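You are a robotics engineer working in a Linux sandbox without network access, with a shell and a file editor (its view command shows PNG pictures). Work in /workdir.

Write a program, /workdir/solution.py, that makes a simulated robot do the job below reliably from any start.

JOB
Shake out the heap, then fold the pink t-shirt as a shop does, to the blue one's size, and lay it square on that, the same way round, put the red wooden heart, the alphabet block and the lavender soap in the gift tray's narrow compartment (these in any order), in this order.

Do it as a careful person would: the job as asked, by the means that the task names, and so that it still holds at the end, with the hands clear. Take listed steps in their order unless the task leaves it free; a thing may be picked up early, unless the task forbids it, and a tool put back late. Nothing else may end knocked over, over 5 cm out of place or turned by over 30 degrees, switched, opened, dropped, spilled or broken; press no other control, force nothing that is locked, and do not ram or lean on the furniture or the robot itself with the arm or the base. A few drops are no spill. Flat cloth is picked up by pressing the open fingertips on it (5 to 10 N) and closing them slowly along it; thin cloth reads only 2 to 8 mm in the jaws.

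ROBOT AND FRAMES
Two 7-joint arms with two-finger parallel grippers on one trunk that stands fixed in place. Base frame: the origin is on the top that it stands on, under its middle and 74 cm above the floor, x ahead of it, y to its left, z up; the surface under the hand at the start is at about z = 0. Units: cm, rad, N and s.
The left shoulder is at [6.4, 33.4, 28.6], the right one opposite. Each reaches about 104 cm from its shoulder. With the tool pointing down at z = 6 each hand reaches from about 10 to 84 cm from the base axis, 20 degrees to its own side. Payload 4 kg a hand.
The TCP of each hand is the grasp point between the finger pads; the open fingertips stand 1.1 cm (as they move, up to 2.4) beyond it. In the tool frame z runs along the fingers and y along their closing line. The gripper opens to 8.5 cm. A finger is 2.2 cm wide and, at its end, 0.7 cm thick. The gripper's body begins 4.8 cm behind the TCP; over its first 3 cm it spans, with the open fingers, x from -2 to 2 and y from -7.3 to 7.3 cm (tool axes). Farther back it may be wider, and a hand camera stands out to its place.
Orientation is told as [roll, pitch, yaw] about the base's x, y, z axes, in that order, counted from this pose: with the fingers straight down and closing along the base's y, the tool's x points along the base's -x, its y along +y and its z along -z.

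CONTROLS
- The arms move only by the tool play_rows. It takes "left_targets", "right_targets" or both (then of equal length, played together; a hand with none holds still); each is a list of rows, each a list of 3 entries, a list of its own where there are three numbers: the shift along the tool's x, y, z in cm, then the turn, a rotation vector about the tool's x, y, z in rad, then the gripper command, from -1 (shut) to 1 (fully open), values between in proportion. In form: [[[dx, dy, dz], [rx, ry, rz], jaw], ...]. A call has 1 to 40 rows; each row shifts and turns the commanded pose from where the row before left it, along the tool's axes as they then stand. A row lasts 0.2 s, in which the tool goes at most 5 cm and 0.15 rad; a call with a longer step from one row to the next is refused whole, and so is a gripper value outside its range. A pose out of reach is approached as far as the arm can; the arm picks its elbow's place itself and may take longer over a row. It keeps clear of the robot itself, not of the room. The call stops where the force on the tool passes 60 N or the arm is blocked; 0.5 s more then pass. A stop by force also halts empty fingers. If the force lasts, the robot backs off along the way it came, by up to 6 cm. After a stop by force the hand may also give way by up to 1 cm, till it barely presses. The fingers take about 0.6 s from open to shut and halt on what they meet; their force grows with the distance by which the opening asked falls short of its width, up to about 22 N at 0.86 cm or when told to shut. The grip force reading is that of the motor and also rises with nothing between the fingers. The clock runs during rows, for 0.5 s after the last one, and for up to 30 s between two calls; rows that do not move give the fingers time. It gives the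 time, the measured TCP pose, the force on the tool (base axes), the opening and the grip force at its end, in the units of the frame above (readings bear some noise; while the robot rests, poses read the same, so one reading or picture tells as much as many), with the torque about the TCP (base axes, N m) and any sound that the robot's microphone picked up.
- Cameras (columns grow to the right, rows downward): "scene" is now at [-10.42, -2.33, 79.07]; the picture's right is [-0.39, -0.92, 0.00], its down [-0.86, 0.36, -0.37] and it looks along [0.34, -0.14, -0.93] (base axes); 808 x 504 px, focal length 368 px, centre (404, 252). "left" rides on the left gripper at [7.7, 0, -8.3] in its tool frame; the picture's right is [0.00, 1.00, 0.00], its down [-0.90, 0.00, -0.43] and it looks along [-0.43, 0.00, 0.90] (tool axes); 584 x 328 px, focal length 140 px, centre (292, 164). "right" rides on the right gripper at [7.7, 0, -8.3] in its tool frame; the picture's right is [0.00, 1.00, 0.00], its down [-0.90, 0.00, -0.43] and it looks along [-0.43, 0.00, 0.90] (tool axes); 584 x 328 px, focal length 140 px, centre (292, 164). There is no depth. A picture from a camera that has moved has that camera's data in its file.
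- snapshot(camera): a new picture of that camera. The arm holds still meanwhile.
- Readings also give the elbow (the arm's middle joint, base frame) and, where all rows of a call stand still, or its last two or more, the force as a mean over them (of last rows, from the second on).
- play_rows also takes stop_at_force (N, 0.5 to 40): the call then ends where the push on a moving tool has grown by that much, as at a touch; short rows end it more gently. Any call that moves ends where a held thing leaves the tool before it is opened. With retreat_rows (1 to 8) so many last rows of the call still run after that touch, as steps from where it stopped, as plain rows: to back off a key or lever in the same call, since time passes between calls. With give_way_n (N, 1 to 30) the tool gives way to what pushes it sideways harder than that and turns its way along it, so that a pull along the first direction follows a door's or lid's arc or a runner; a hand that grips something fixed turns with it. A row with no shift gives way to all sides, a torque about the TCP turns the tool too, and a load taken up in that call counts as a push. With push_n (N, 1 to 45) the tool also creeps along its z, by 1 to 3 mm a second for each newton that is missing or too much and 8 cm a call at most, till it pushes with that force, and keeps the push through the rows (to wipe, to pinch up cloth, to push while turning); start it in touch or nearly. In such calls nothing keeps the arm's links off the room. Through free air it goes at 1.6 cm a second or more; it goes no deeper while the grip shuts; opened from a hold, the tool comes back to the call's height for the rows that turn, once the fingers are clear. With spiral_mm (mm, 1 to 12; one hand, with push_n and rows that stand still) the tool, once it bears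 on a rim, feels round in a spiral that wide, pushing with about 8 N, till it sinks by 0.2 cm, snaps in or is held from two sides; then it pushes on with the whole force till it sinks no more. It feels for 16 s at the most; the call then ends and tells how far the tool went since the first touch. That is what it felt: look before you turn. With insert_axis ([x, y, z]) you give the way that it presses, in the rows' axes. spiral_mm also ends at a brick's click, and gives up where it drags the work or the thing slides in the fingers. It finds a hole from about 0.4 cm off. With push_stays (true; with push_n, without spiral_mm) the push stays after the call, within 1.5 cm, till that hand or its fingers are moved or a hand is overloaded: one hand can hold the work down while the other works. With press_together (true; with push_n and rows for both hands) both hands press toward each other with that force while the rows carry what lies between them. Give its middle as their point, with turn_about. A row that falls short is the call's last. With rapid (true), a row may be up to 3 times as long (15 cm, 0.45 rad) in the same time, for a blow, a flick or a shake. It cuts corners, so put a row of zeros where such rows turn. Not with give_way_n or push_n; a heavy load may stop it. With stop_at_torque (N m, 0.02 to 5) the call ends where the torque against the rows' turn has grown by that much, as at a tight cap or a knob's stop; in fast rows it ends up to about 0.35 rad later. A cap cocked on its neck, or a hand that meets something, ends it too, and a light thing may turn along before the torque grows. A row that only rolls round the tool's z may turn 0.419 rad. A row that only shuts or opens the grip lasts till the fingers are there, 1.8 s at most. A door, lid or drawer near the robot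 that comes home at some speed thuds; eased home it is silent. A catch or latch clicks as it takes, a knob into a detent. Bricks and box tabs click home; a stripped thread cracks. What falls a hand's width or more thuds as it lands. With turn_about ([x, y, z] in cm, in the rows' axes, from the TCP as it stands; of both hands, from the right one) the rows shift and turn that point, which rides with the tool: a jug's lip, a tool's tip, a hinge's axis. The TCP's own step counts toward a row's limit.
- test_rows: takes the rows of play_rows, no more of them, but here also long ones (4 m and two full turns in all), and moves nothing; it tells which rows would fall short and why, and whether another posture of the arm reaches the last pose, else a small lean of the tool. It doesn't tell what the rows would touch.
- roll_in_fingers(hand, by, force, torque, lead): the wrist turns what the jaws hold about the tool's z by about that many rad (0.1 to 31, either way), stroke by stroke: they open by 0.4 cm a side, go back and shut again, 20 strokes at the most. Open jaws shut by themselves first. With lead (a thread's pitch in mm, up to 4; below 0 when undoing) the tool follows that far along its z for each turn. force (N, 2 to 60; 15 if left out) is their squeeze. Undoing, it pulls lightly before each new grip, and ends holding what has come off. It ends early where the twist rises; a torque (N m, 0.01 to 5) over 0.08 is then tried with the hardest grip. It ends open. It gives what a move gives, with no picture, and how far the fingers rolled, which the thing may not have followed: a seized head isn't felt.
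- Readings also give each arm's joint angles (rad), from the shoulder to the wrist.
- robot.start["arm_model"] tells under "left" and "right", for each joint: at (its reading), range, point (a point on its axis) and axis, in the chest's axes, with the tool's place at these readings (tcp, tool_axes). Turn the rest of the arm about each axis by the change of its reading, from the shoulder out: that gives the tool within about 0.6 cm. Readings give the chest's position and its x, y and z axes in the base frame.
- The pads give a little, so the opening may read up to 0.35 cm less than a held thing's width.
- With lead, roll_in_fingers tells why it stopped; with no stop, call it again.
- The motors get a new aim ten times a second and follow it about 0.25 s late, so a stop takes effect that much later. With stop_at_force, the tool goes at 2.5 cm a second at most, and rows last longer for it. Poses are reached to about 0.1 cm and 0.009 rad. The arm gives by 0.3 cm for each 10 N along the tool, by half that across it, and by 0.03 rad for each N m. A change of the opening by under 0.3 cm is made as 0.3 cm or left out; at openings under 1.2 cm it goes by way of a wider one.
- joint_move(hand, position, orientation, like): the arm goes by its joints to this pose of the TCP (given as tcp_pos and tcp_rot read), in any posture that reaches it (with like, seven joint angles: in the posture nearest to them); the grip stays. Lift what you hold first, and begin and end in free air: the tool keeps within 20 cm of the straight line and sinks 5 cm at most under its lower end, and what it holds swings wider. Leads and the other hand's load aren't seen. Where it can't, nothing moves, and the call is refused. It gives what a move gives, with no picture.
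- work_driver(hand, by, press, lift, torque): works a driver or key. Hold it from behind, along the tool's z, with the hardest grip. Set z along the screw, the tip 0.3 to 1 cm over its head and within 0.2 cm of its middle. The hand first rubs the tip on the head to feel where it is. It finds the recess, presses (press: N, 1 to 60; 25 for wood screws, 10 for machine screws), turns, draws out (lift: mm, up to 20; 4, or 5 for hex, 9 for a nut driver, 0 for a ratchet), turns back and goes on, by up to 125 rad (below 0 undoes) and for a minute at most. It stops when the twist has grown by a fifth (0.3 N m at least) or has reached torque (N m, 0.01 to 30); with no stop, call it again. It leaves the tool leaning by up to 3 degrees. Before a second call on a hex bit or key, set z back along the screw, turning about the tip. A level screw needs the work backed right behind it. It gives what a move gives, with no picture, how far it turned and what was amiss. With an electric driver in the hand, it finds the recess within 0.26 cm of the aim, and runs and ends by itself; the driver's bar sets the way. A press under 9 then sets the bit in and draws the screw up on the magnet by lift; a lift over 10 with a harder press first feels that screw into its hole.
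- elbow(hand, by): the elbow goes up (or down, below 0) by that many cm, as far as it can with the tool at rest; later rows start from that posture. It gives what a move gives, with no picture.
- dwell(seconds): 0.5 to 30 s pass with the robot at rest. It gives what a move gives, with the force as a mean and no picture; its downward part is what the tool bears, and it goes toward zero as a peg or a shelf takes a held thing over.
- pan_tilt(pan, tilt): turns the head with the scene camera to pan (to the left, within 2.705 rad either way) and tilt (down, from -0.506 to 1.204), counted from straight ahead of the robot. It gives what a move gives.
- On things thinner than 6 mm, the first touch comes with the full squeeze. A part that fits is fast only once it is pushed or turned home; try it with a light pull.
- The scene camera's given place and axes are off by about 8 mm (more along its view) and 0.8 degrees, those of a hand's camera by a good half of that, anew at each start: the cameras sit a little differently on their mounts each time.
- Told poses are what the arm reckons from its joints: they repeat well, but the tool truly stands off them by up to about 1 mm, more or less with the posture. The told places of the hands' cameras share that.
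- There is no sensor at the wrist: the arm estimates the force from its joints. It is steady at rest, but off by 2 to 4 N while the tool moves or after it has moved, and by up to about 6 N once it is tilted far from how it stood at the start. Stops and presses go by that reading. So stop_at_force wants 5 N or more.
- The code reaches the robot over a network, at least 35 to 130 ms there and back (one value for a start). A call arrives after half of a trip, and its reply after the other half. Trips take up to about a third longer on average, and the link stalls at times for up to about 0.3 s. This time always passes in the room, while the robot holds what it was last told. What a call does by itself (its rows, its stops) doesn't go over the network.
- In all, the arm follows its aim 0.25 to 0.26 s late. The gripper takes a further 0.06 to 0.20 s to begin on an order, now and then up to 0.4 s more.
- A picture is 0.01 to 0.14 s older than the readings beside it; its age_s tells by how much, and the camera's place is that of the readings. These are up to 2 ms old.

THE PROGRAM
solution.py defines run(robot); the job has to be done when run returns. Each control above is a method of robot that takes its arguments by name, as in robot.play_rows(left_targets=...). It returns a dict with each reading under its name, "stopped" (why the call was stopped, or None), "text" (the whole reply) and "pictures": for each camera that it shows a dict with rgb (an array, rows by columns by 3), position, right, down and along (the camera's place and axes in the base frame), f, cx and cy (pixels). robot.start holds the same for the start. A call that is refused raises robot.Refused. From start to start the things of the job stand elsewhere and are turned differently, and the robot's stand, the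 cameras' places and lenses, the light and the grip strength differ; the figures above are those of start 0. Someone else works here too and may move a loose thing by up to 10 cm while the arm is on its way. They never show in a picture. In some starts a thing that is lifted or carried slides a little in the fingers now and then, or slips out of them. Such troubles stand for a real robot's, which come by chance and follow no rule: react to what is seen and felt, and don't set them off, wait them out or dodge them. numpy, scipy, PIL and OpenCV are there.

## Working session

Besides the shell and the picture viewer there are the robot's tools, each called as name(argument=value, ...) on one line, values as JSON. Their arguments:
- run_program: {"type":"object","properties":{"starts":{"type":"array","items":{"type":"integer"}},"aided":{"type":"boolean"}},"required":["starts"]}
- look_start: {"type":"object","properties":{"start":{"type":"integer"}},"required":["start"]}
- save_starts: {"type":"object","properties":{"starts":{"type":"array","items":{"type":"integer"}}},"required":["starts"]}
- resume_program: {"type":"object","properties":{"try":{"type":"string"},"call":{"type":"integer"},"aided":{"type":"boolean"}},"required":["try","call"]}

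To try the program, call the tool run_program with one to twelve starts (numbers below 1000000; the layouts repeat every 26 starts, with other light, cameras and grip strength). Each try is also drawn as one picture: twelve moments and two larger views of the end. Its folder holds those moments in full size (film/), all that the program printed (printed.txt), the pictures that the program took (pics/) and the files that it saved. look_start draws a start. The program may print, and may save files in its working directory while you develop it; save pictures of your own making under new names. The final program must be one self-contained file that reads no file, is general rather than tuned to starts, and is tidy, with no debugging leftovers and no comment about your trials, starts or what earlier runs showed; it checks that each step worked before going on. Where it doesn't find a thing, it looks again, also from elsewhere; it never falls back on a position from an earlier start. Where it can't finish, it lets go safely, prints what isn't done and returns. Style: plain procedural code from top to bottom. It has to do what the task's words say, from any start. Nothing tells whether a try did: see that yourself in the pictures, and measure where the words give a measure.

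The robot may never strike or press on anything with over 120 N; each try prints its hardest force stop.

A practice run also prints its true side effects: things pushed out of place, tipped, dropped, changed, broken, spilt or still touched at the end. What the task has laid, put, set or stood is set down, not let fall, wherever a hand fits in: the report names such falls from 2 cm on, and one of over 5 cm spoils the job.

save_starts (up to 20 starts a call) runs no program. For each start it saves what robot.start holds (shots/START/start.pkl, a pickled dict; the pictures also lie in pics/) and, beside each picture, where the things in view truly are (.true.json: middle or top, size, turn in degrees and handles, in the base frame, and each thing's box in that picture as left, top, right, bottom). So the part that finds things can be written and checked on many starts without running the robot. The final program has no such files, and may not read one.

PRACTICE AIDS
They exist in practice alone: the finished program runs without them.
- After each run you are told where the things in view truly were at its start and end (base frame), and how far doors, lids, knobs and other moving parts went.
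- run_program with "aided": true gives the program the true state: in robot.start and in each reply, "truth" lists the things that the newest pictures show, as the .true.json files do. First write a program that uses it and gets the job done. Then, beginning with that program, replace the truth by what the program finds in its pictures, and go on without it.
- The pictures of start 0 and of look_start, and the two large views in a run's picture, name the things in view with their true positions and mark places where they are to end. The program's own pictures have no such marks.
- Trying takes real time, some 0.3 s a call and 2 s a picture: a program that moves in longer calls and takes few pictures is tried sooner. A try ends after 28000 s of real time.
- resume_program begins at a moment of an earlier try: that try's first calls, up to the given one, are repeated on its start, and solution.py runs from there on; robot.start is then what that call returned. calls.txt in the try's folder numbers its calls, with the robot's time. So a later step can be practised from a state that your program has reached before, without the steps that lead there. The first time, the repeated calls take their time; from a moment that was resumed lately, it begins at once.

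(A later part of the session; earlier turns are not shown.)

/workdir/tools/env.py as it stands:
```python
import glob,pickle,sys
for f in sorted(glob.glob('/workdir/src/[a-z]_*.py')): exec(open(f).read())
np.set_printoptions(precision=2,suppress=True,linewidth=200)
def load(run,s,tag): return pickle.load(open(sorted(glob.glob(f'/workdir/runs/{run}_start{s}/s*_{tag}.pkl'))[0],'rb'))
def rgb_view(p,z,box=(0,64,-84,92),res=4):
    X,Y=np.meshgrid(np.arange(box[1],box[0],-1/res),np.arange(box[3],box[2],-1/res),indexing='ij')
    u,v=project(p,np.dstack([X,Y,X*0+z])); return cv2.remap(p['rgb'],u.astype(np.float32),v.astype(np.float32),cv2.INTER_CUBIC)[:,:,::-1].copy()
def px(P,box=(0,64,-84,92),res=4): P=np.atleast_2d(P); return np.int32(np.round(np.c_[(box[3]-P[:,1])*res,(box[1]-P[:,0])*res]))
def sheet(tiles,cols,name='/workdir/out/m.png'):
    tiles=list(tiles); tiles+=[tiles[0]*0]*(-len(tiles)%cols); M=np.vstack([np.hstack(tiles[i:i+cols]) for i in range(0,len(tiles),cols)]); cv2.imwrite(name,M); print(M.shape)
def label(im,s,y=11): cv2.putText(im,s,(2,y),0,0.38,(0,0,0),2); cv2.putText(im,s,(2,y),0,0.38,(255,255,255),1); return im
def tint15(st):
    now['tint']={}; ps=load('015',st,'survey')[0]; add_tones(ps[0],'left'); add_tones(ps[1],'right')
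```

```bash
cd /workdir; cat src/g_spread.py; cat tools/stk.py tools/cap.py tools/build.sh src/dbg.py
```

```text
# ---------------------------------------------------------------- shaking the shirt out

HEM_END, COLLAR_END = -1, 1
HUNG_BY_CORNERS = np.array([(-19, 3), (19, 3), (13, -23), (-13, -23)], float)
HELD_AT = {HEM_END: 2.0, COLLAR_END: 27.0}  # how far up the shirt the hands hold it
SHOULDER_GRIP = 11.0
FOLD_PINCHES = [(sign * x, y) for sign in (-1, 1) for x, y in ((22, 23), (17, 23), (14.5, 2))]


def grab(points):
    """Take a fistful of the cloth near its middle, clear of other things; gives the hand that has it."""
    badness = np.linalg.norm(points - points.mean(0), axis=1) - 3 * np.clip(at_places(now["room"], points), 0, 7)
    place = points[badness.argmin()]
    side = nearer_hand(place)
    step_aside(OTHER[side], place)
    move({side: [rise(side, 16), to(place, 16, np.pi, (0, 0), OPEN), to(z=2.6)]})
    move({side: [to(opening=0, rows=4), to(z=now["aim"][side][2] + 4)]}, may_stop=True)
    if not holds(side):
        move({side: [to(opening=PINCH_OPENING, rows=4)]})
        lower(side)
        press_and_shut({side: np.zeros(2)})
        move({side: [to(z=now["aim"][side][2] + 4)]}, may_stop=True)
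    hands('grabbed')  #dbg
    if not holds(side):
        raise Trouble("the hand took no cloth")
    return side


def hanging_length(side):
    """How far the cloth hangs down from a hand, as the other hand sees it; a mere wad is hidden from there."""
    picture, tip = look(OTHER[side]), fingertips(side)
    level, drop = np.meshgrid(np.arange(-16, 16, CELL), np.arange(0, 43, CELL))
    places = tip[:2] + level[..., None] * across(bearing(tip - picture["position"]))
    found = patches(is_pink(tones_at(picture, places, tip[2] - drop)), 30)
    return np.clip(drop[found[0]].max() - 1, 14, 40) if found else 14


def lay_as_rope(side):
    """Shake what one hand holds and lay it down in a line, the lowest point first; gives the line's frame."""
    step_aside(OTHER[side], now["middle"], now["aim"][side], z=38)
    move({side: [to(z=30, lean=(0, 0)), to(z=43), to(now["middle"], 45, np.pi)]})
    shake([side])
    if hanging_length(side) < 24:
        shake([side], (0, -12 * SIDE[side], -4))
        shake([side])
    length = hanging_length(side)
    outline = np.array([(-7, -6), (7, -6), (7, length - 6), (3, length + 2), (-3, length + 2), (-7, length - 6)])
    frame, _ = free_place(outline, around(SIDE[side] * 0.8, 0.8), [(-4, 0), (4, 0), (-4, 4), (4, 4)])
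    move({side: [to(from_frame([0, -7], frame), length + 2), to(from_frame([0, length - 1], frame), 6)]})
    if not holds(side):
        raise Trouble("the cloth slipped from the hand")
    now["shirt"] = from_frame([0, length / 2], frame)
    log('rope', side, frame, 'hang', length)  #dbg
    return frame


def shake_heap():
    """Take the heap, shake it and lay it down beside the tray."""
    now["middle"] = np.array([36.0, np.clip(tray_edge() - 15, -12, 12)])
    map_table(board_margin=6)
    side = grab(GRID[look_down(now["shirt"], height=3.0)[0]])
    let_go({side: ahead(lay_as_rope(side)[2])}, PINCH_OPENING)


def look_beside(side, place):
    """The cloth around a place, seen by a free hand while the other still holds it."""
    y = SIDE[side] * max(SIDE[side] * place[1], SIDE[side] * now["aim"][OTHER[side]][1] + 16)
    move({side: [rise(side, 14), to([max(place[0] - 3, nearest_x(side, y, 35), 20), y], 30, np.pi, (0, 0), OPEN)]})
    picture = look(side)
    keep('rope', {k: v for k, v in picture.items() if k != 'tones'}, side)  #dbg
    patch = pink_patch(picture)
    if patch is None:
        raise Trouble("the laid cloth is not in sight")
    return patch


def pinch_tips(tips):
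    """Pinch a tip of the cloth with each hand: along the way it points, or askew where that suits the arm better."""
    aims, ways = {}, {}
    for side, (tip, outward) in tips.items():
        closings = bearing(outward) + np.array([0, -0.4, 0.4, -0.8, 0.8])
        number, plan, _ = easiest([{side: [aim_at(tip, 1, closing)]} for closing in closings], 0.04)
        aims[side], ways[side] = plan[side][0], ahead(closings[number])
    pinch(aims, ways, bite=2.3)


def pinch_a_corner(points):
    tip, outward = tip_of(points, points.mean(0))
    side = "left" if tip[1] > points[:, 1].mean() else "right"
    step_aside(OTHER[side], tip)
    pinch_tips({side: (tip, outward)})
    return side


def spread_between_hands():
    """Lift two held corners over a free place and draw them apart; gives that place and their span."""
    place, _ = min((free_place(HUNG_BY_CORNERS, around(way, 0.7), [(-13, -24), (0, -24), (13, -24)])
                    for way in (np.pi, 0)), key=lambda found: found[1])
    carry_pair(from_frame([0, -11], place), 38, wrap(place[2], np.pi))
    return place, stretch(42)


def lay_down(frame, length):
    """Shake what both hands hold and lay it out, so that the held edge ends in the middle of a frame."""
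    shake(SIDE)
    move({side: [to(place - ahead(frame[2]) * back * (length + 3), 0.8 + up * length)
                 for back, up in ((1, 1.03), (0.72, 0.82), (0.48, 0.53), (0.22, 0.2), (0, 0))]
          for side, place in pair_places(frame[:2], *pair_now()[1:]).items()})
    now["shirt"] = from_frame([0, -length / 2], frame)
    let_go({side: ahead(frame[2]) for side in SIDE})


def lay_by_corners(side):
    """Pass the shirt from hand to hand, each taking its lowest point, till two far corners are held; lay it out."""
    now["guesses"] = 0
    for _ in range(6):
        frame, other = lay_as_rope(side), OTHER[side]
        held = now["aim"][side][:2].copy()
        tip, outward = tip_of(GRID[look_beside(other, now["shirt"])], held + 10 * ahead(frame[2]))
        both = np.linalg.norm(tip - held) > 26
        if not both:
            let_go({side: ahead(frame[2])}, PINCH_OPENING)
            step_aside(side, tip)
        pinch_tips({other: (tip, outward)})
        if both:
            place, span = spread_between_hands()
            if span > 33:
                return lay_down(place, 23)
            move({side: [to(opening=PINCH_OPENING, rows=4), to(z=43)]})
        side = other
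    raise Trouble("no two far corners of the shirt came to hand")


def lay_by_sleeves(tips):
    pinch_tips(dict(zip(SIDE, sorted(tips, key=lambda tip: -tip[0][1]))))
    lay_down(spread_between_hands()[0], 25)


def ways_to_carry(grips, outward, frame, orders):
    """Plans for pinching two places of an edge and bringing them, spread, to a frame.

    With order 1 the first place ends on the frame's left. Each plan comes with the hands' heading."""
    plans, span = [], np.linalg.norm(grips[0] - grips[1])
    for order, (left, right) in itertools.product(orders, ((0, 1), (1, 0))):
        first = wrap(bearing(grips[left] - grips[right]) - np.pi / 2)
        last = wrap(frame[2] + (0 if (left == 0) == (order == 1) else np.pi))
        if max(abs(first), abs(last)) < 2.0:
            plan = {}
            for side, grip in (("left", grips[left]), ("right", grips[right])):
                closing = bearing(outward) + last - first
                plan[side] = [aim_at(grip, 1, bearing(outward))] + [
                    aim_at(pair_places(from_frame([0, back], frame), span, last)[side], z, closing)
                    for back, z in ((-30, 30), (0, 1))]
            plans.append((plan, last, frame))
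    return plans


def plan_lay(points, frame, end, face):
    """How to lay the shirt by its hem or its shoulders: the hands' aims, their last heading and the held edge's goal.

    It goes face down to the work place if its face (1 down, -1 up, 0 not known) and the arms allow that;
    else it goes sideways, whence they do."""
    local, outward = to_frame(points, frame), end * ahead(frame[2])
    sides = [sign * SHOULDER_GRIP if end == COLLAR_END else reach_of(local, 0, sign, 2.0) - sign * 1.8
             for sign in (-1, 1)]
    grips = from_frame([(x, reach_of(local, 1, end, x)) for x in sides], frame)
    home = np.r_[from_frame([0, HELD_AT[end]], now["place"]), now["place"][2] + np.pi * (end == HEM_END)]
    plans = ways_to_carry(grips, outward, home, [face * end] if face else [])
    if not plans or easiest([plan for plan, _, _ in plans])[2] > 1.3:
        found = [free_place(end * (SHIRT - [0, HELD_AT[end]]), around(way * np.pi / 2, 0.25), CORNERS * [11, 16.5] - [0, 13.5])
                 for way in (1, -1)]
        plans = [plan for goal, cost in found if cost < min(cost for _, cost in found) + 0.1
                 for plan in ways_to_carry(grips, outward, goal, (1, -1))]
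    number, aims, effort = easiest([plan for plan, _, _ in plans])
    now['lg'] = ('home' if plans[number][2] is home else 'side', 'strain', effort, 'tilt', jaw_tilt(aims))  #dbg
    return aims, *plans[number][1:]


def lay_by_end(points, frame, ends, face):
    """Take the shirt by the first of some ends that level jaws can pinch, shake it and lay it out.

    By any but the first it goes sideways, so that the first comes within easy reach."""
    for end in ends:
        aims, heading, goal = plan_lay(points, frame, end, face * (end == ends[0]))
        if jaw_tilt(aims) < 0.09:
            break
    log('lay_by_end', end, 'face', face, goal, 'heading', heading, *now['lg'])  #dbg
    now["end"], length = end, (end * (HELD_AT[end] - SHIRT[:, 1])).max()
    pinch({side: aims[side][0] for side in SIDE}, {side: end * ahead(frame[2]) for side in SIDE})
    carry_pair(from_frame([0, -length / 2], goal), length + 13, heading)
    stretch(37)
    lay_down(goal, length)


def lies_ready(patch, tones, frame, miss, leeway):
    """Whether the shirt lies smooth and square at the work place, with neither sleeve tucked in."""
    local = to_frame(GRID[patch], frame)
    sleeves = local[abs(local[:, 1] - 23) < 4, 0]
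    log('ready? miss', miss, 'rough', roughness(patch, tones, frame), 'sleeves', sleeves.min(), sleeves.max(), 'leeway', leeway)  #dbg
    return (miss < 0.62 + 0.3 * leeway and roughness(patch, tones, frame) < 3.9 + leeway
            and min(-sleeves.min(), sleeves.max()) > 14.8 - leeway and abs(wrap(frame[2] - now["place"][2])) < 0.35
            and np.linalg.norm(from_frame(PRINT, frame) - from_frame(PRINT, now["place"])) < 7)


def open_up(patch, face):
    """Lay a shirt that is not yet open by two neighbouring corners, if its outline shows them; else look for such."""
    points, (hem, hem_miss) = GRID[patch], fit(patch, HEM)
    now["guesses"] += 1
    if now["guesses"] <= 3 and len(points) * CELL ** 2 > 420:
        hem, sleeves = hem if hem_miss < CLEAN_HEM else hem_below_armpit(patch), sleeves_by_armpit(patch)
        log('GUESS', 'clean' if hem_miss < CLEAN_HEM else 'pit' if hem is not None else 'sleeves' if sleeves else 'none')  #dbg
        if hem is not None:
            return lay_by_end(points, hem, [HEM_END], face)
        if sleeves is not None:
            return lay_by_sleeves(sleeves)
    lay_by_corners(pinch_a_corner(points))


def spread_out():
    """Shake the shirt and lay it out, again and again, till it lies ready; gives its frame and its points."""
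    while clock() < now["deadline"]:
        patch, tones = look_down(now["shirt"])
        points, (body, body_miss), hem_miss = GRID[patch], fit(patch, BODY), fit(patch, HEM)[1]
        area, face = len(points) * CELL ** 2, -1 if shows_print(patch, tones, body) else 1
        log('STATE area %d body %.2f hem %.2f face %d' % (area, body_miss, hem_miss, face), body, score())  #dbg
        if now["failures"] >= 2 or at_places(now["room"], points.mean(0)) < 0:
            lay_by_corners(grab(points))
        elif area > 720 and body_miss < 1.0 or area > 800 and body_miss < 1.25:
            now.update(lays=now["lays"] + 1, guesses=0)
            if face == 1 and lies_ready(patch, tones, body, body_miss, np.clip((now["lays"] - 3) / 6, 0, 1)):
                return body, points
            lay_by_end(points, body, [-now["end"], now["end"]] if hem_miss < CLEAN_HEM else [COLLAR_END], face)
        else:
            open_up(patch, face if area > 720 and body_miss < 1.5 else 0)
        now["failures"] = 0
    raise Trouble("time ran out before the shirt lay flat")
exec(open('/workdir/tools/env.py').read())
tiles=[]; res=10; W=28
for a in sys.argv[1:]:
    r,s,n=a.split(':'); f=glob.glob(f'runs/{r}_start{s}/s{int(n):03d}_*.pkl')[0]
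    things,truth,tint=pickle.load(open(f,'rb')); p=things[0]; now['tint']={'c':tint[things[1]]}; add_tones(p,'c')
    t=truth['pink baby t-shirt']; b=truth['folded blue baby t-shirt']; pile=np.r_[b['centre'][:2],np.radians(b['yaw']-90)]; c=pile
    B=(c[0]-W/2,c[0]+W/2,c[1]-W/2,c[1]+W/2); im=cv2.resize(rgb_view(p,6,B,res),(W*res,W*res))
    cv2.polylines(im,[px(from_frame(CORNERS*PILE/2,pile),B,res)],True,(255,0,0),1)
    for q,k in zip(t['corners']+[t['neck']],[(0,255,0)]*4+[(0,255,255)]): cv2.circle(im,tuple(px(np.array(q[:2]),B,res)[0]),2,k,-1)
    patch=pink_patch(p,6); tones=tones_at(p,GRID,6); L=to_frame(GRID[patch],pile); fr,size=box_around(GRID[patch],pile[2])
    pr=ndimage.binary_erosion(patch,iterations=4)&~is_pink(tones); 
    light=np.nan_to_num(tones[...,2]); cr=abs(ndimage.gaussian_filter(light,.3/CELL)-ndimage.gaussian_filter(light,1/CELL))
    mid=ndimage.binary_erosion(patch,iterations=8)&~ndimage.binary_dilation(pr,iterations=8)
    val=ndimage.grey_closing(light,size=7)-light; top=ndimage.binary_erosion(patch,iterations=3)&(np.linalg.norm(GRID-np.median(GRID[pr],0),axis=-1)>1.2)
    green=ndimage.binary_dilation(tones[...,0]<0.05,iterations=2)&ndimage.binary_erosion(patch,iterations=4)
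    top&=~green
    print('valley',np.percentile(val[top],[97,99,99.7]),[(val[top]>k).sum()/16 for k in (.25,.3,.4)])
    print(a,'beyond',np.r_[L.max(0),-L.min(0)]-np.tile(PILE/2,2),'box',to_frame(fr[:2],pile),round(wrap(fr[2]-pile[2]),2),size,'fill %.2f'%(len(L)/16/size.prod()),'print',pr.sum()/16,to_frame(GRID[pr].mean(0),pile) if pr.any() else '', 'cr %.1f'%(100*np.percentile(cr[mid],97)),'top',t['top_z'],'neck',to_frame(t['neck'][:2],pile))
    tiles.append(label(im,a))
sheet(tiles,min(len(tiles),6))
TIME_FOR_SHIRT = 640
_attempt = attempt
def attempt(what, seconds, step, *a):
    done = []
    _attempt(what, seconds, lambda *b: (step(*b), done.append(1)), *a)
    if not done and 'folding' in what: raise Trouble('cap')
#!/bin/bash
# build.sh [extra_file] : development build with logging
cd /workdir; (for f in src/[a-z]_*.py src/dbg.py $1; do cat $f; echo; echo; done) > solution.py; python3 -c "import ast;ast.parse(open('solution.py').read())" && wc -l solution.py
import os, pickle, time, builtins, sys
np.set_printoptions(precision=1, suppress=True, linewidth=220)
_log = open('log.txt', 'w', buffering=1) if 'runs' in os.getcwd() else sys.stdout
def log(*a):
    builtins.print("[%d %.0f]" % (now.get('n', 0), now['reading']['clock'] if 'reading' in now else 0), *[round(float(x), 2) if isinstance(x, (float, np.floating)) else x for x in a], file=_log)
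_call = call
def call(name, **kw):
    now['n'] = now.get('n', 0) + 1
    r = _call(name, **kw)
    for t in r.get('truth') or []:
        now.setdefault('truth', {})[t['name']] = t
    if r.get('stopped') and 'stop_at_force' not in kw: log('STOP', r['stopped'])
    return r
def true(name):
    return next((t for n, t in now.get('truth', {}).items() if name in n), None)
def keep(tag, *things):
    pickle.dump((things, now.get('truth'), now.get('tint')), open("s%03d_%s.pkl" % (now['n'], tag), 'wb'))
def hands(tag):
    log(tag, *["%s:%s F%s o%s g%s" % (s[0], fingertips(s), reading(s, 'contact_force'), reading(s, 'opening'), reading(s, 'gripper_force')) for s in SIDE])
def score():
    t = true('pink')
    if not t or 'own_corners' not in t: return ''
    return 'open %.2f top %.1f' % (t['lies_open'], t['top_z'])
def save_now():
    pickle.dump({k: v for k, v in now.items() if k not in ('robot', 'reading')}, open("n%03d.now" % now['n'], 'wb'))
def run_number():
    return int(os.getcwd().split('/')[-1][:3]) if 'runs' in os.getcwd() else int(os.environ.get('RUN', 0))
def aims_from_readings():
    call('dwell', seconds=0.5)
    for s in SIDE: now['aim'][s] = np.r_[fingertips(s), np.pi, 0, 0, reading(s, 'opening')]
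```

```bash
cd /workdir; for s in 52 54 55 58 70 73 76 77; do echo "== $s"; grep -E "STACKED|FOLDED|RECOVER|TROUBLE" runs/025_start$s/log.txt | cut -c1-170; done; ls runs/025_start54 | head -60
```

```text
== 52
[155 316] FOLDED [ 35.4 -15.6   0. ] [16.2 34.2] 0.98 open 0.56 top 3.3
[165 336] FOLDED [ 45.5 -15.5   0. ] [17. 18.] 0.95 open 0.30 top 3.6
[179 366] STACKED beyond [ 1.3 -0.7  1.3  0.6] fill 0.86 print 7.56 [-1.  5.] pleats 0.0 {'name': 'pink baby t-shirt', 'centre': [39.7, 22.4, 5.6], 'corners': [[47.7, 29.
== 54
[151 308] FOLDED [ 36.4 -21.1   0. ] [15.8 34.3] 0.94 open 0.53 top 2.6
[161 328] FOLDED [ 46.3 -20.7   0. ] [16.3 17.6] 0.91 open 0.27 top 3.7
[175 355] STACKED beyond [ 0.8  0.5  1.9 -0.5] fill 0.87 print 9.5 [-2.1  4.7] pleats 0.0 {'name': 'pink baby t-shirt', 'centre': [43.7, 19.0, 5.6], 'corners': [[52.1, 12
[175 355] TROUBLE folding the pink the pink shirt does not lie square on the blue one
[311 609] FOLDED [ 35.8 -22.6   0.1] [15.7 33.8] 0.94 open 0.51 top 2.8
[321 630] FOLDED [ 45.5 -21.7   0.1] [16.1 17.3] 0.91 open 0.27 top 3.3
[335 657] STACKED beyond [1.3 0.4 3.2 0.3] fill 0.82 print 7.62 [-1.9  5. ] pleats 0.0 {'name': 'pink baby t-shirt', 'centre': [43.2, 19.2, 5.5], 'corners': [[52.9, 13.5,
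[335 657] TROUBLE folding the pink the pink shirt does not lie square on the blue one
[385 750] TROUBLE folding the pink time ran out before the shirt lay flat
== 55
[148 291] FOLDED [35.6 -4.   0. ] [15.  33.2] 0.96 open 0.52 top 2.8
[158 315] FOLDED [45.2 -4.1  0. ] [14.8 17. ] 0.95 open 0.27 top 4.1
[172 343] STACKED beyond [ 1.7  1.4 -1.1 -0.6] fill 0.83 print 9.62 [-0.2  5.8] pleats 0.0 {'name': 'pink baby t-shirt', 'centre': [42.0, 39.2, 5.7], 'corners': [[51.3, 3
[172 343] TROUBLE folding the pink the pink shirt does not lie square on the blue one
[298 573] FOLDED [35.1 -3.1  0.1] [15.4 33.4] 0.89 open 0.50 top 3.4
[308 593] FOLDED [43.5 -2.7  0.1] [15.2 17.8] 0.86 open 0.26 top 6.2
[308 593] TROUBLE folding the pink a fold came out askew
[397 756] TROUBLE folding the pink time ran out before the shirt lay flat
== 58
[244 463] FOLDED [35.2 -4.6 -0. ] [16.5 34.8] 0.94 open 0.51 top 3.4
[254 488] FOLDED [45.3 -4.7  0. ] [17.1 18.3] 0.95 open 0.28 top 4.1
[268 515] STACKED beyond [-0.1  0.   0.2 -0.4] fill 0.91 print 9.44 [-1.3  5. ] pleats 0.0 {'name': 'pink baby t-shirt', 'centre': [40.1, 35.1, 5.8], 'corners': [[48.1, 2
[307 590] TROUBLE putting the bloc stopped in row 4 (left hand): the arm was blocked (forearm on something outside); the commanded pose is now the measured one
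[309 592] RECOVER failed stopped in row 2 (left hand): the arm was blocked (forearm on something outside); the commanded pose is now the measured one
== 70
[149 274] FOLDED [34.6  7.2  0. ] [15.5 34.2] 0.95 open 0.52 top 3.7
[159 293] FOLDED [44.4  7.3 -0. ] [15.7 17.5] 0.93 open 0.28 top 3.8
[173 325] STACKED beyond [ 1.8  0.2  0.  -0.6] fill 0.85 print 8.06 [-0.8  5.4] pleats 0.0 {'name': 'pink baby t-shirt', 'centre': [40.4, 50.9, 6.1], 'corners': [[49.8, 4
[173 325] TROUBLE folding the pink the pink shirt does not lie square on the blue one
[305 561] FOLDED [35.9  7.5  0. ] [15.7 34. ] 0.92 open 0.52 top 3.1
[315 580] FOLDED [45.4  8.1 -0. ] [16.8 17.3] 0.91 open 0.28 top 4.7
[329 610] STACKED beyond [ 1.3  1.2  1.9 -0. ] fill 0.8 print 7.25 [-0.5  5.6] pleats 5.62 {'name': 'pink baby t-shirt', 'centre': [41.3, 51.3, 5.6], 'corners': [[50.8, 4
[329 610] TROUBLE folding the pink the pink shirt does not lie square on the blue one
[379 709] TROUBLE folding the pink time ran out before the shirt lay flat
== 73
[148 297] FOLDED [ 36.9 -21.5  -0.1] [15.5 34. ] 0.94 open 0.51 top 2.9
[163 324] FOLDED [ 47.6 -22.6  -0.1] [15.8 18.2] 0.88 open 0.28 top 4.1
[163 324] TROUBLE folding the pink a fold came out askew
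[293 570] FOLDED [ 37.2 -21.5  -0.1] [16.1 34.3] 0.93 open 0.54 top 2.9
[303 590] FOLDED [ 48.  -22.7  -0.1] [16.7 18.6] 0.89 open 0.29 top 4.3
[317 617] STACKED beyond [ 1.4  1.6  0.9 -1.1] fill 0.87 print 8.69 [-1.7  6.9] pleats 0.0 {'name': 'pink baby t-shirt', 'centre': [39.8, 19.4, 5.5], 'corners': [[48.4, 2
[317 617] TROUBLE folding the pink the pink shirt does not lie square on the blue one
[398 770] TROUBLE folding the pink time ran out before the shirt lay flat
== 76
[196 381] FOLDED [ 36.8 -10.    0.1] [15.7 33.3] 0.93 open 0.53 top 3.1
[206 400] FOLDED [46.2 -9.2  0.1] [15.5 16.9] 0.94 open 0.28 top 3.6
[220 430] STACKED beyond [ 1.4  0.9 -0.3  0.5] fill 0.84 print 9.62 [-0.3  5.3] pleats 0.0 {'name': 'pink baby t-shirt', 'centre': [40.5, 34.3, 5.8], 'corners': [[50.5, 3
[246 484] TROUBLE putting the bloc a hand fell short by 2 cm
[250 489] RECOVER failed a hand fell short by 6 cm
[275 536] TROUBLE putting the soap stopped in row 11 (left hand): the held thing left the tool; the commanded pose is now the measured one
[318 612] TROUBLE putting the hear stopped in row 1 (right hand): the held thing left the tool; the commanded pose is now the measured one
== 77
[120 225] FOLDED [34.5  4.2  0. ] [16. 34.] 0.94 open 0.55 top 3.0
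[130 244] FOLDED [43.9  4.6  0. ] [16.  17.6] 0.9 open 0.27 top 4.1
[144 273] STACKED beyond [ 1.   0.8  1.1 -0.2] fill 0.83 print 8.69 [-0.1  4.8] pleats 0.0 {'name': 'pink baby t-shirt', 'centre': [38.5, 48.6, 5.7], 'corners': [[47.9, 4
calls.txt
film
film.png
log.txt
n030.now
pics
printed.txt
s006_survey.pkl
s008_down.pkl
s022_hover.pkl
s030_hover.pkl
s032_down.pkl
s048_rope.pkl
s073_down.pkl
s095_down.pkl
s113_down.pkl
s131_down.pkl
s141_down.pkl
s151_down.pkl
s161_down.pkl
s163_hover.pkl
s175_down.pkl
s181_down.pkl
s194_rope.pkl
s209_rope.pkl
s230_hover.pkl
s232_down.pkl
s255_down.pkl
s273_down.pkl
s291_down.pkl
s301_down.pkl
s311_down.pkl
s321_down.pkl
s323_hover.pkl
s335_down.pkl
s341_down.pkl
s354_rope.pkl
s369_rope.pkl
solution.py
```

```bash
cd /workdir; cat src/i_board.py src/j_find.py src/k_items.py; cat tools/big.py tools/pv.py
```

```text
# ---------------------------------------------------------------- making room

WORK_WIDTH = 52.0  # wanted between the tray and the board


def way_for_board():
    """The board's middles after one push along an axis and after another, which best clear the table beside the tray."""
    board, body = now["board"], filled(CORNERS * BOARD / 2)
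    room = distance_from(now["off_table"] | (GRID[..., 0] < NEAR_LIMIT - 1))
    least = min(at_places(room, from_frame(body, board)).min(), 2.0) - 0.3
    best = np.inf, []
    for end, axis in itertools.product(itertools.product(np.arange(-24, 25, 3.0), repeat=2), np.eye(2)):
        stops = np.array([(0, 0), end * axis, end])
        points = from_frame(body + np.linspace(stops[:2], stops[1:], 6).reshape(-1, 1, 2), board)
        if at_places(room, points).min() >= least:
            pushes = [(stops[k], stops[k + 1]) for k in (0, 1) if (stops[k] != stops[k + 1]).any()]
            fingers = [from_frame(a + unit(a - b) * (BOARD / 2 + 3), board) for push in pushes for a, b in (push, push[::-1])]
            cramp = max([0] + [25.5 - np.linalg.norm(finger - SHOULDER["right"][:2]) for finger in fingers])
            cost = (max(points[-1, :, 1].max() - tray_edge() + WORK_WIDTH, 0)
                    + 0.15 * np.abs(end).sum() + len(pushes) + 0.3 * cramp)
            if cost < best[0]:
                best = cost, [from_frame(stop, board) for _, stop in pushes]
    return best[1]


def look_at_board():
    for z in (22, 30, 38):
        board = find_board(hover(now["board"][:2], z))
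        if board is not None:
            now["board"] = np.r_[board[:2], now["board"][2] + wrap(board[2] - now["board"][2], np.pi)]
            log('board', now["board"], true('green board'))  #dbg
            return now["board"]
    raise Trouble("the board is not in sight")


def push_board(goal):
    """Push the board by its edges, along the axes it had at the start, till its middle is at a place."""
    map_heights((tray_of(now["pile"]), TRAY + 2, PILE_TOP + 4))
    for _ in range(5):
        frame = np.r_[look_at_board()[:2], now["board_home"][2]]
        offset = to_frame(goal, frame)
        if abs(offset).max() < 1.5:
            return
        way = np.sign(offset) * np.eye(2)[abs(offset).argmax()]
        start, end = from_frame([-way * (BOARD / 2 + 2.6), way * (abs(offset) - BOARD / 2 - 1.1)], frame)
        aims = easiest([{side: [aim_at(place, 1, bearing(end - start) + np.pi / 2) for place in (start, end)]}
                        for side in SIDE])[1]
        (side, (aim, _)), = aims.items()
        step_aside(OTHER[side], start, end)
        move({side: [rise(side, 10), to(start, 10, aim[3], (0, 0), 3.0), to(z=5.5)]})
        if lower(side) < 0.45:
            move({side: [to(end, 0)]}, step=1.2)
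            hands('pushed')  #dbg
            move({side: [to(end + unit(start - end), rows=2)]})
            now["board"] = np.r_[from_frame(way * abs(offset), frame), frame[2]]
        move({side: [to(z=10)]})
    raise Trouble("the board does not go where it is pushed")


def choose_work_place():
    """Choose where the shirt is to lie for folding."""
    map_table()
    now["middle"] = np.array([38.0, np.clip(tray_edge() - WORK_WIDTH / 2, -12, 12)])
    now["place"], cost = free_place(SHIRT[SHIRT[:, 1] < 30], around(0, 0.4), FOLD_PINCHES)
    now["middle"] = from_frame([0, 15], now["place"])
    log('place', now['place'], cost)  #dbg
# ---------------------------------------------------------------- finding the small things and the tray

ITEMS = {"heart": 1.8, "soap": 2.2, "block": 3.6}  # their heights


def open_to_search(picture, places):
    """Which places a picture shows steeply enough, the pile and what lies beyond the tray left out."""
    local = to_frame(places, now["pile"])
    return ((np.linalg.norm(places - picture["position"][:2], axis=-1) < picture["position"][2] - 3)
            & (abs(local).max(axis=-1) > 12) & (local[..., 0] > -14) & ~at_places(now["off_table"], places))


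def find_block(picture):
    """A square of wood with an edge on every side and a dark letter in its middle."""
    local = np.dstack(np.meshgrid(*[np.arange(-22, 22, 0.125)] * 2, indexing="ij"))
    best = 0.03, None
    for heading in np.arange(0, np.pi / 2, 0.1):
        places = from_frame(local, np.r_[picture["position"][:2], heading])
        rosy, warm, light = np.moveaxis(np.nan_to_num(tones_at(picture, places, 4.1), nan=-1), -1, 0)
        wood = ((abs(rosy) < 0.2) & (warm > -0.12)).astype(np.float32)
        ring_wood, ring_light, ring_square = (
            (cv2.blur(tone, (23, 23)) * 23 ** 2 - cv2.blur(tone, (17, 17)) * 17 ** 2) / (23 ** 2 - 17 ** 2)
            for tone in (wood, light + warm, (light + warm) ** 2))
        letter = ring_light - cv2.erode(cv2.blur(light + warm, (3, 3)), np.ones((9, 9)))
        sides = []
        for axis, size in enumerate(((21, 3), (3, 21))):
            edge = cv2.blur(abs(np.gradient(light, axis=axis)) + abs(np.gradient(warm, axis=axis)), size)
            sides += [np.roll(edge, shift, axis) for shift in (-14, 14)]
        lettered = (ring_wood > 0.9) & (letter > 0.25) & (ring_square - ring_light ** 2 < (0.33 * letter) ** 2)
        scores = lettered * open_to_search(picture, places) * 4 / sum(1 / (side + 1e-4) for side in sides)
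        if scores.max() > best[0]:
            best = scores.max(), np.r_[places.reshape(-1, 2)[scores.argmax()], heading]
    now['bs'] = best[0]  #dbg
    return best[1]


def find_item(name, picture):
    """The frame of the heart, the soap or the block, heading across its narrow way; None if not seen."""
    if name == "block":
        return find_block(picture)
    rosy, warm, _ = np.moveaxis(tones_at(picture, GRID, 0.5 + 0.7 * ITEMS[name]), -1, 0)
    mask = (rosy > 0.45) & (warm > 0)
    if name == "soap":
        purple = (rosy > 0.17) & (warm < -0.03) & ~ndimage.binary_dilation(mask & (warm > 0.08), iterations=6)
        mask = ndimage.binary_closing(purple, np.ones((9, 9)))
    for patch in patches(mask & open_to_search(picture, GRID), 7):
        frame, size = box_around(GRID[patch], 0.0)
        if size.max() < 7:
            return np.r_[GRID[patch].mean(0), frame[2] + np.pi / 2 * (size[0] < size[1])]
    return None


def find_tray(picture, guess):
    """The frame, near a guess, in which the tray's rims run along bright lines; None if they don't."""
    x, y = TRAY / 2 - 0.25
    rims = np.vstack([np.linspace([-x, level], [x, level], 24) for level in (-y, DIVIDER, y)]
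                     + [np.linspace([side, -y], [side, y], 30) for side in (-x, x)])
    light = np.nan_to_num(tones_at(picture, GRID, RIM_TOP)[..., 2])
    ridges = np.clip(light - ndimage.grey_opening(light, size=6), 0, 0.2)
    for reach, swing, blur in ((5, 0.12, 2.0), (0.6, 0.024, 0.7)):
        frames = guess + np.array(list(itertools.product(*[np.linspace(-reach, reach, 21)] * 2,
                                                         np.linspace(-swing, swing, 9))))
        scores = at_places(ndimage.gaussian_filter(ridges, blur),
                           np.array([from_frame(rims, frame) for frame in frames])).mean(axis=1)
        guess = frames[scores.argmax()]
    now['ts'] = scores.max()  #dbg
    return guess if scores.max() > 0.055 else None
# ---------------------------------------------------------------- filling the narrow compartment

SLOTS = {"block": -6.4, "soap": 0.0, "heart": 6.4}  # from the compartment's middle, to the right
CARRY_HEIGHT, OVER_RIM = 4.0, 5.3


def in_compartment(place):
    return (abs(to_frame(place, now["tray"]) + [0, COMPARTMENT_FROM_TRAY]) < [9.7, 2.3]).all()


def look_at_tray(side):
    """Find the tray anew, and note how low a hand may go while it handles the small things."""
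    for z in (22, 30, 38):
        picture = hover(from_frame([0, -3], tray_of(now["pile"])), z, side)
        pile = find_pile(picture, covered=True) if z > 22 else None
        tray = find_tray(picture, tray_of(now["pile"] if pile is None else pile))
        log('tray', tray, now['ts'], true('compartment'))  #dbg
        if tray is not None:
            now.update(tray=tray, pile=np.r_[from_frame([0, TRAY_FROM_PILE], tray), tray[2]])
            return map_heights((now["board"], BOARD + 1, BOARD_TOP + 0.2), (tray, TRAY, 0.6),
                               (now["pile"], PILE + 2, PILE_TOP + 4))
    raise Trouble("the tray is not in sight")


def search_item(name, first):
    """An item's frame, looked for from over a place and then along the way from the board to the tray."""
    compartment = from_frame([0, -COMPARTMENT_FROM_TRAY], now["tray"])
    places = [first, *from_frame([(0, 10), (0, -10)], now["board"]), *np.linspace(compartment, now["board"][:2], 4)[:3],
              *from_frame([(-14, 0), (14, 0)], now["board"]), now["middle"]]
    for place in places:
        found = find_item(name, hover(np.clip(place, [18, -60], [52, 66]), 14, upright=False))
        log('search', name, place, found, now.get('bs'), true(name))  #dbg
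        if found is not None:
            return found
    raise Trouble("the %s is not in sight" % name)


def plan_item(name, found):
    """The hand for an item, and its aims for taking it and for setting it down with the jaws along the compartment."""
    tray = now["tray"]
    slot, along = from_frame([SLOTS[name], -COMPARTMENT_FROM_TRAY], tray), tray[2] + np.pi / 2
    closings = [found[2], found[2] + np.pi / 2][:1 + (name == "block")]
    if (abs(to_frame(found[:2], tray)) < TRAY / 2).all():
        closings = [along]
    plans = [{side: [aim_at(found[:2], 1.5, closing), aim_at(slot, 1.5, closing + wrap(along - closing, np.pi) + turn)]}
             for side in SIDE for closing in closings for turn in (0, -np.pi, np.pi)]
    (side, (take, put)), = easiest(plans)[1].items()
    log('item', name, side, take, put, easiest(plans)[2])  #dbg
    return side, take, put


def take_item(name, side, aim):
    """Look at an item from near, close the jaws on it and lift it; gives its width."""
    travel({side: to(aim[:2], 12, aim[3], (0, 0), 6.4)}, 12)
    for back, z in ((0, 9), (0, 14), (5, 12)):
        move({side: [to(aim[:2] + back * ahead(aim[3]), z)]})
        picture = look(side)
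        found = find_item(name, picture)
        keep('near', {k: v for k, v in picture.items() if k != 'tones'}, side)  #dbg
        log('near', name, found, true(name))  #dbg
        if found is not None and np.linalg.norm(found[:2] - aim[:2]) < 3:
            break
    else:
        raise Trouble("the %s is not where it was" % name)
    move({side: [to(found[:2], 8), to(z=6)]})
    if lower(side) > 1.0:
        raise Trouble("a finger came down on a thing")
    move({side: [to(opening=0, rows=5)]})
    width = float(reading(side, "opening"))
    hands('took')  #dbg
    if width < 1.2:
        raise Trouble("the jaws missed the %s" % name)
    move({side: [to(z=CARRY_HEIGHT, rows=3)]})
    return width


def set_item_down(side, aim, width):
    """Carry an item low into the compartment from its right end, set it down and let go."""
    tray = now["tray"]
    entry = from_frame([TRAY[0] / 2 + 5, -COMPARTMENT_FROM_TRAY], tray)
    move({side: [to(entry, yaw=aim[3]), to(z=OVER_RIM, rows=2), to(aim[:2])]}, step=2.5)
    for shift in (0, -1, 1):
        move({side: [to(z=CARRY_HEIGHT), to(aim[:2] + shift * ahead(tray[2]), rows=2)]})
        if reading(side, "opening") < 1.2:
            raise Trouble("a thing slipped from the hand")
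        if lower(side) < 1.4:
            break
    hands('set down')  #dbg
    move({side: [to(opening=width + 1.3, rows=5), to(z=6, rows=4), to(z=12)]})


def put_item(name):
    """Bring an item into the compartment, till it is seen to lie there."""
    found = search_item(name, now["board"][:2])
    if not in_compartment(found[:2]):
        look_at_tray(plan_item(name, found)[0])
        side, take, put = plan_item(name, found)
        step_aside(OTHER[side], take, put)
        set_item_down(side, put, take_item(name, side, take))
        if not in_compartment(search_item(name, put[:2])[:2]):
            raise Trouble("the %s is not in the compartment" % name)
exec(open('/workdir/tools/env.py').read())
tiles=[]; res=7; W=44
for a in sys.argv[2:]:
    s,n=a.split(':'); f=glob.glob(f'runs/{sys.argv[1]}_start{s}/s{int(n):03d}_*.pkl')[0]
    things,truth,tint=pickle.load(open(f,'rb')); p=things[0]; t=truth['pink baby t-shirt']; c=t['centre']
    B=(c[0]-W/2,c[0]+W/2,c[1]-W/2,c[1]+W/2); im=cv2.resize(rgb_view(p,.7,B,res),(W*res,W*res))
    for q,k in zip(t['own_corners']+[t['neck']],[(0,255,0)]*2+[(255,0,0)]*2+[(0,255,255)]): cv2.circle(im,tuple(px(np.array(q[:2]),B,res)[0]),2,k,-1)
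    tiles.append(label(im,a))
sheet(tiles,6)
# pv.py run start:call[:n] ... : the program's last n pictures up to these calls, with what counts as pink outlined
exec(open('/workdir/tools/env.py').read())
import json,re
def pics_of(run,s):
    d=f'/workdir/runs/{run}_start{s}'; ns=[int(l.split()[0]) for l in open(d+'/calls.txt') if 'snapshot' in l]
    return dict(zip(ns,sorted(glob.glob(d+'/pics/*.png'),key=lambda f:(int(f.split('/')[-1].split('_')[0]),f))[3:]))
def pic(run,s,n,toned=True):
    f=pics_of(run,s)[n]; p={k:np.array(v) if isinstance(v,list) else v for k,v in json.load(open(f[:-4]+'.json')).items()}
    p['rgb']=cv2.imread(f)[:,:,::-1].copy(); p['cam']=f[:-4].split('_')[-1]
    now['tint']=pickle.load(open(sorted(glob.glob(f'/workdir/runs/{run}_start{s}/s*.pkl'))[1],'rb'))[2]
    return add_tones(p,p['cam'])
if __name__=='__main__' and sys.argv[0].endswith('pv.py'):
    tiles=[]
    for a in sys.argv[2:]:
        s,n,*k=map(int,a.split(':')); 
        for m in [m for m in pics_of(sys.argv[1],s) if m<=n][-(k[0] if k else 1):]:
            p=pic(sys.argv[1],s,m); im=p['rgb'][:,:,::-1].copy()
            cv2.drawContours(im,cv2.findContours(is_pink(p['tones']).astype(np.uint8),cv2.RETR_LIST,cv2.CHAIN_APPROX_NONE)[0],-1,(0,255,0),1)
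            tiles.append(label(im[30:290,137:447].copy(),f"{s}:{m} {p['cam']} {p['position'].round(0)}"))
    sheet(tiles,6)
```

```bash
cd /workdir; python3 tools/stk.py 025:52:179 025:54:175 025:54:335 025:55:172 025:58:268 025:70:173 025:70:329 025:73:317 025:76:220 025:77:144 | grep -v valley | cut -c1-200; cp out/m.png out/stk.png; python3 tools/big.py 025 52:165 54:161 54:321 55:158 58:254 70:159 70:315 73:303 76:206 77:130 55:308 65:216 65:356 67:187 73:163; cp out/m.png out/pack.png
```

```text
025:52:179 beyond [ 1.65 -0.77  1.11  0.6 ] box [ 0.44 -0.74] -0.05 [18.98 17.33] fill 0.86 print 7.625 [-0.53  4.76] cr 5.6 top 7.8 neck [-2.04 -7.97]
025:54:175 beyond [ 0.68  0.58  1.88 -0.98] box [-0.62  0.81] 0.0 [18.86 17.4 ] fill 0.88 print 9.0 [-1.89  4.85] cr 6.6 top 8.0 neck [-3.63 -6.72]
025:54:335 beyond [1.17 0.34 3.09 0.11] box [-1.15  0.38] 0.07 [20.27 17.99] fill 0.85 print 7.625 [-1.74  5.  ] cr 8.1 top 7.7 neck [-2.37 -7.86]
025:55:172 beyond [ 1.76  1.37 -1.49 -0.96] box [1.28 1.4 ] 0.13 [16.12 17.5 ] fill 0.91 print 9.6875 [0.15 5.95] cr 5.5 top 7.9 neck [ 1.44 -6.27]
025:58:268 beyond [ 0.19  0.73 -0.19 -0.94] box [0.42 0.83] -0.06 [16.32 17.13] fill 0.92 print 9.25 [-0.68  5.51] cr 5.7 top 8.2 neck [-1.11 -7.22]
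025:70:173 beyond [ 1.42  0.2  -0.09 -0.79] box [0.74 0.38] 0.04 [17.21 17.23] fill 0.89 print 7.75 [-0.72  5.53] cr 8.7 top 8.5 neck [ 0.4  -6.86]
025:70:329 beyond [ 1.06  1.05  1.99 -0.22] box [-1.02  0.67] 0.15 [19.79 17.55] fill 0.84 print 7.125 [-0.67  5.43] cr 10.5 top 7.5 neck [ 0.46 -6.67]
025:73:317 beyond [ 1.99  2.72  0.09 -2.53] box [1.22 2.26] -0.06 [18.23 18.07] fill 0.87 print 8.4375 [-0.79  8.04] cr 6.3 top 7.8 neck [-1.88 -4.88]
025:76:220 beyond [ 1.5   0.79 -0.57  0.17] box [0.58 0.3 ] 0.08 [17.22 18.  ] fill 0.89 print 9.3125 [0.24 5.37] cr 5.9 top 7.8 neck [ 1.16 -7.26]
025:77:144 beyond [ 1.26  0.64  0.76 -0.45] box [-0.06  0.56] 0.06 [18.35 17.49] fill 0.86 print 8.0625 [0.69 4.96] cr 6.3 top 8.0 neck [ 0.41 -7.01]
(560, 1680, 3)
(924, 1848, 3)
```

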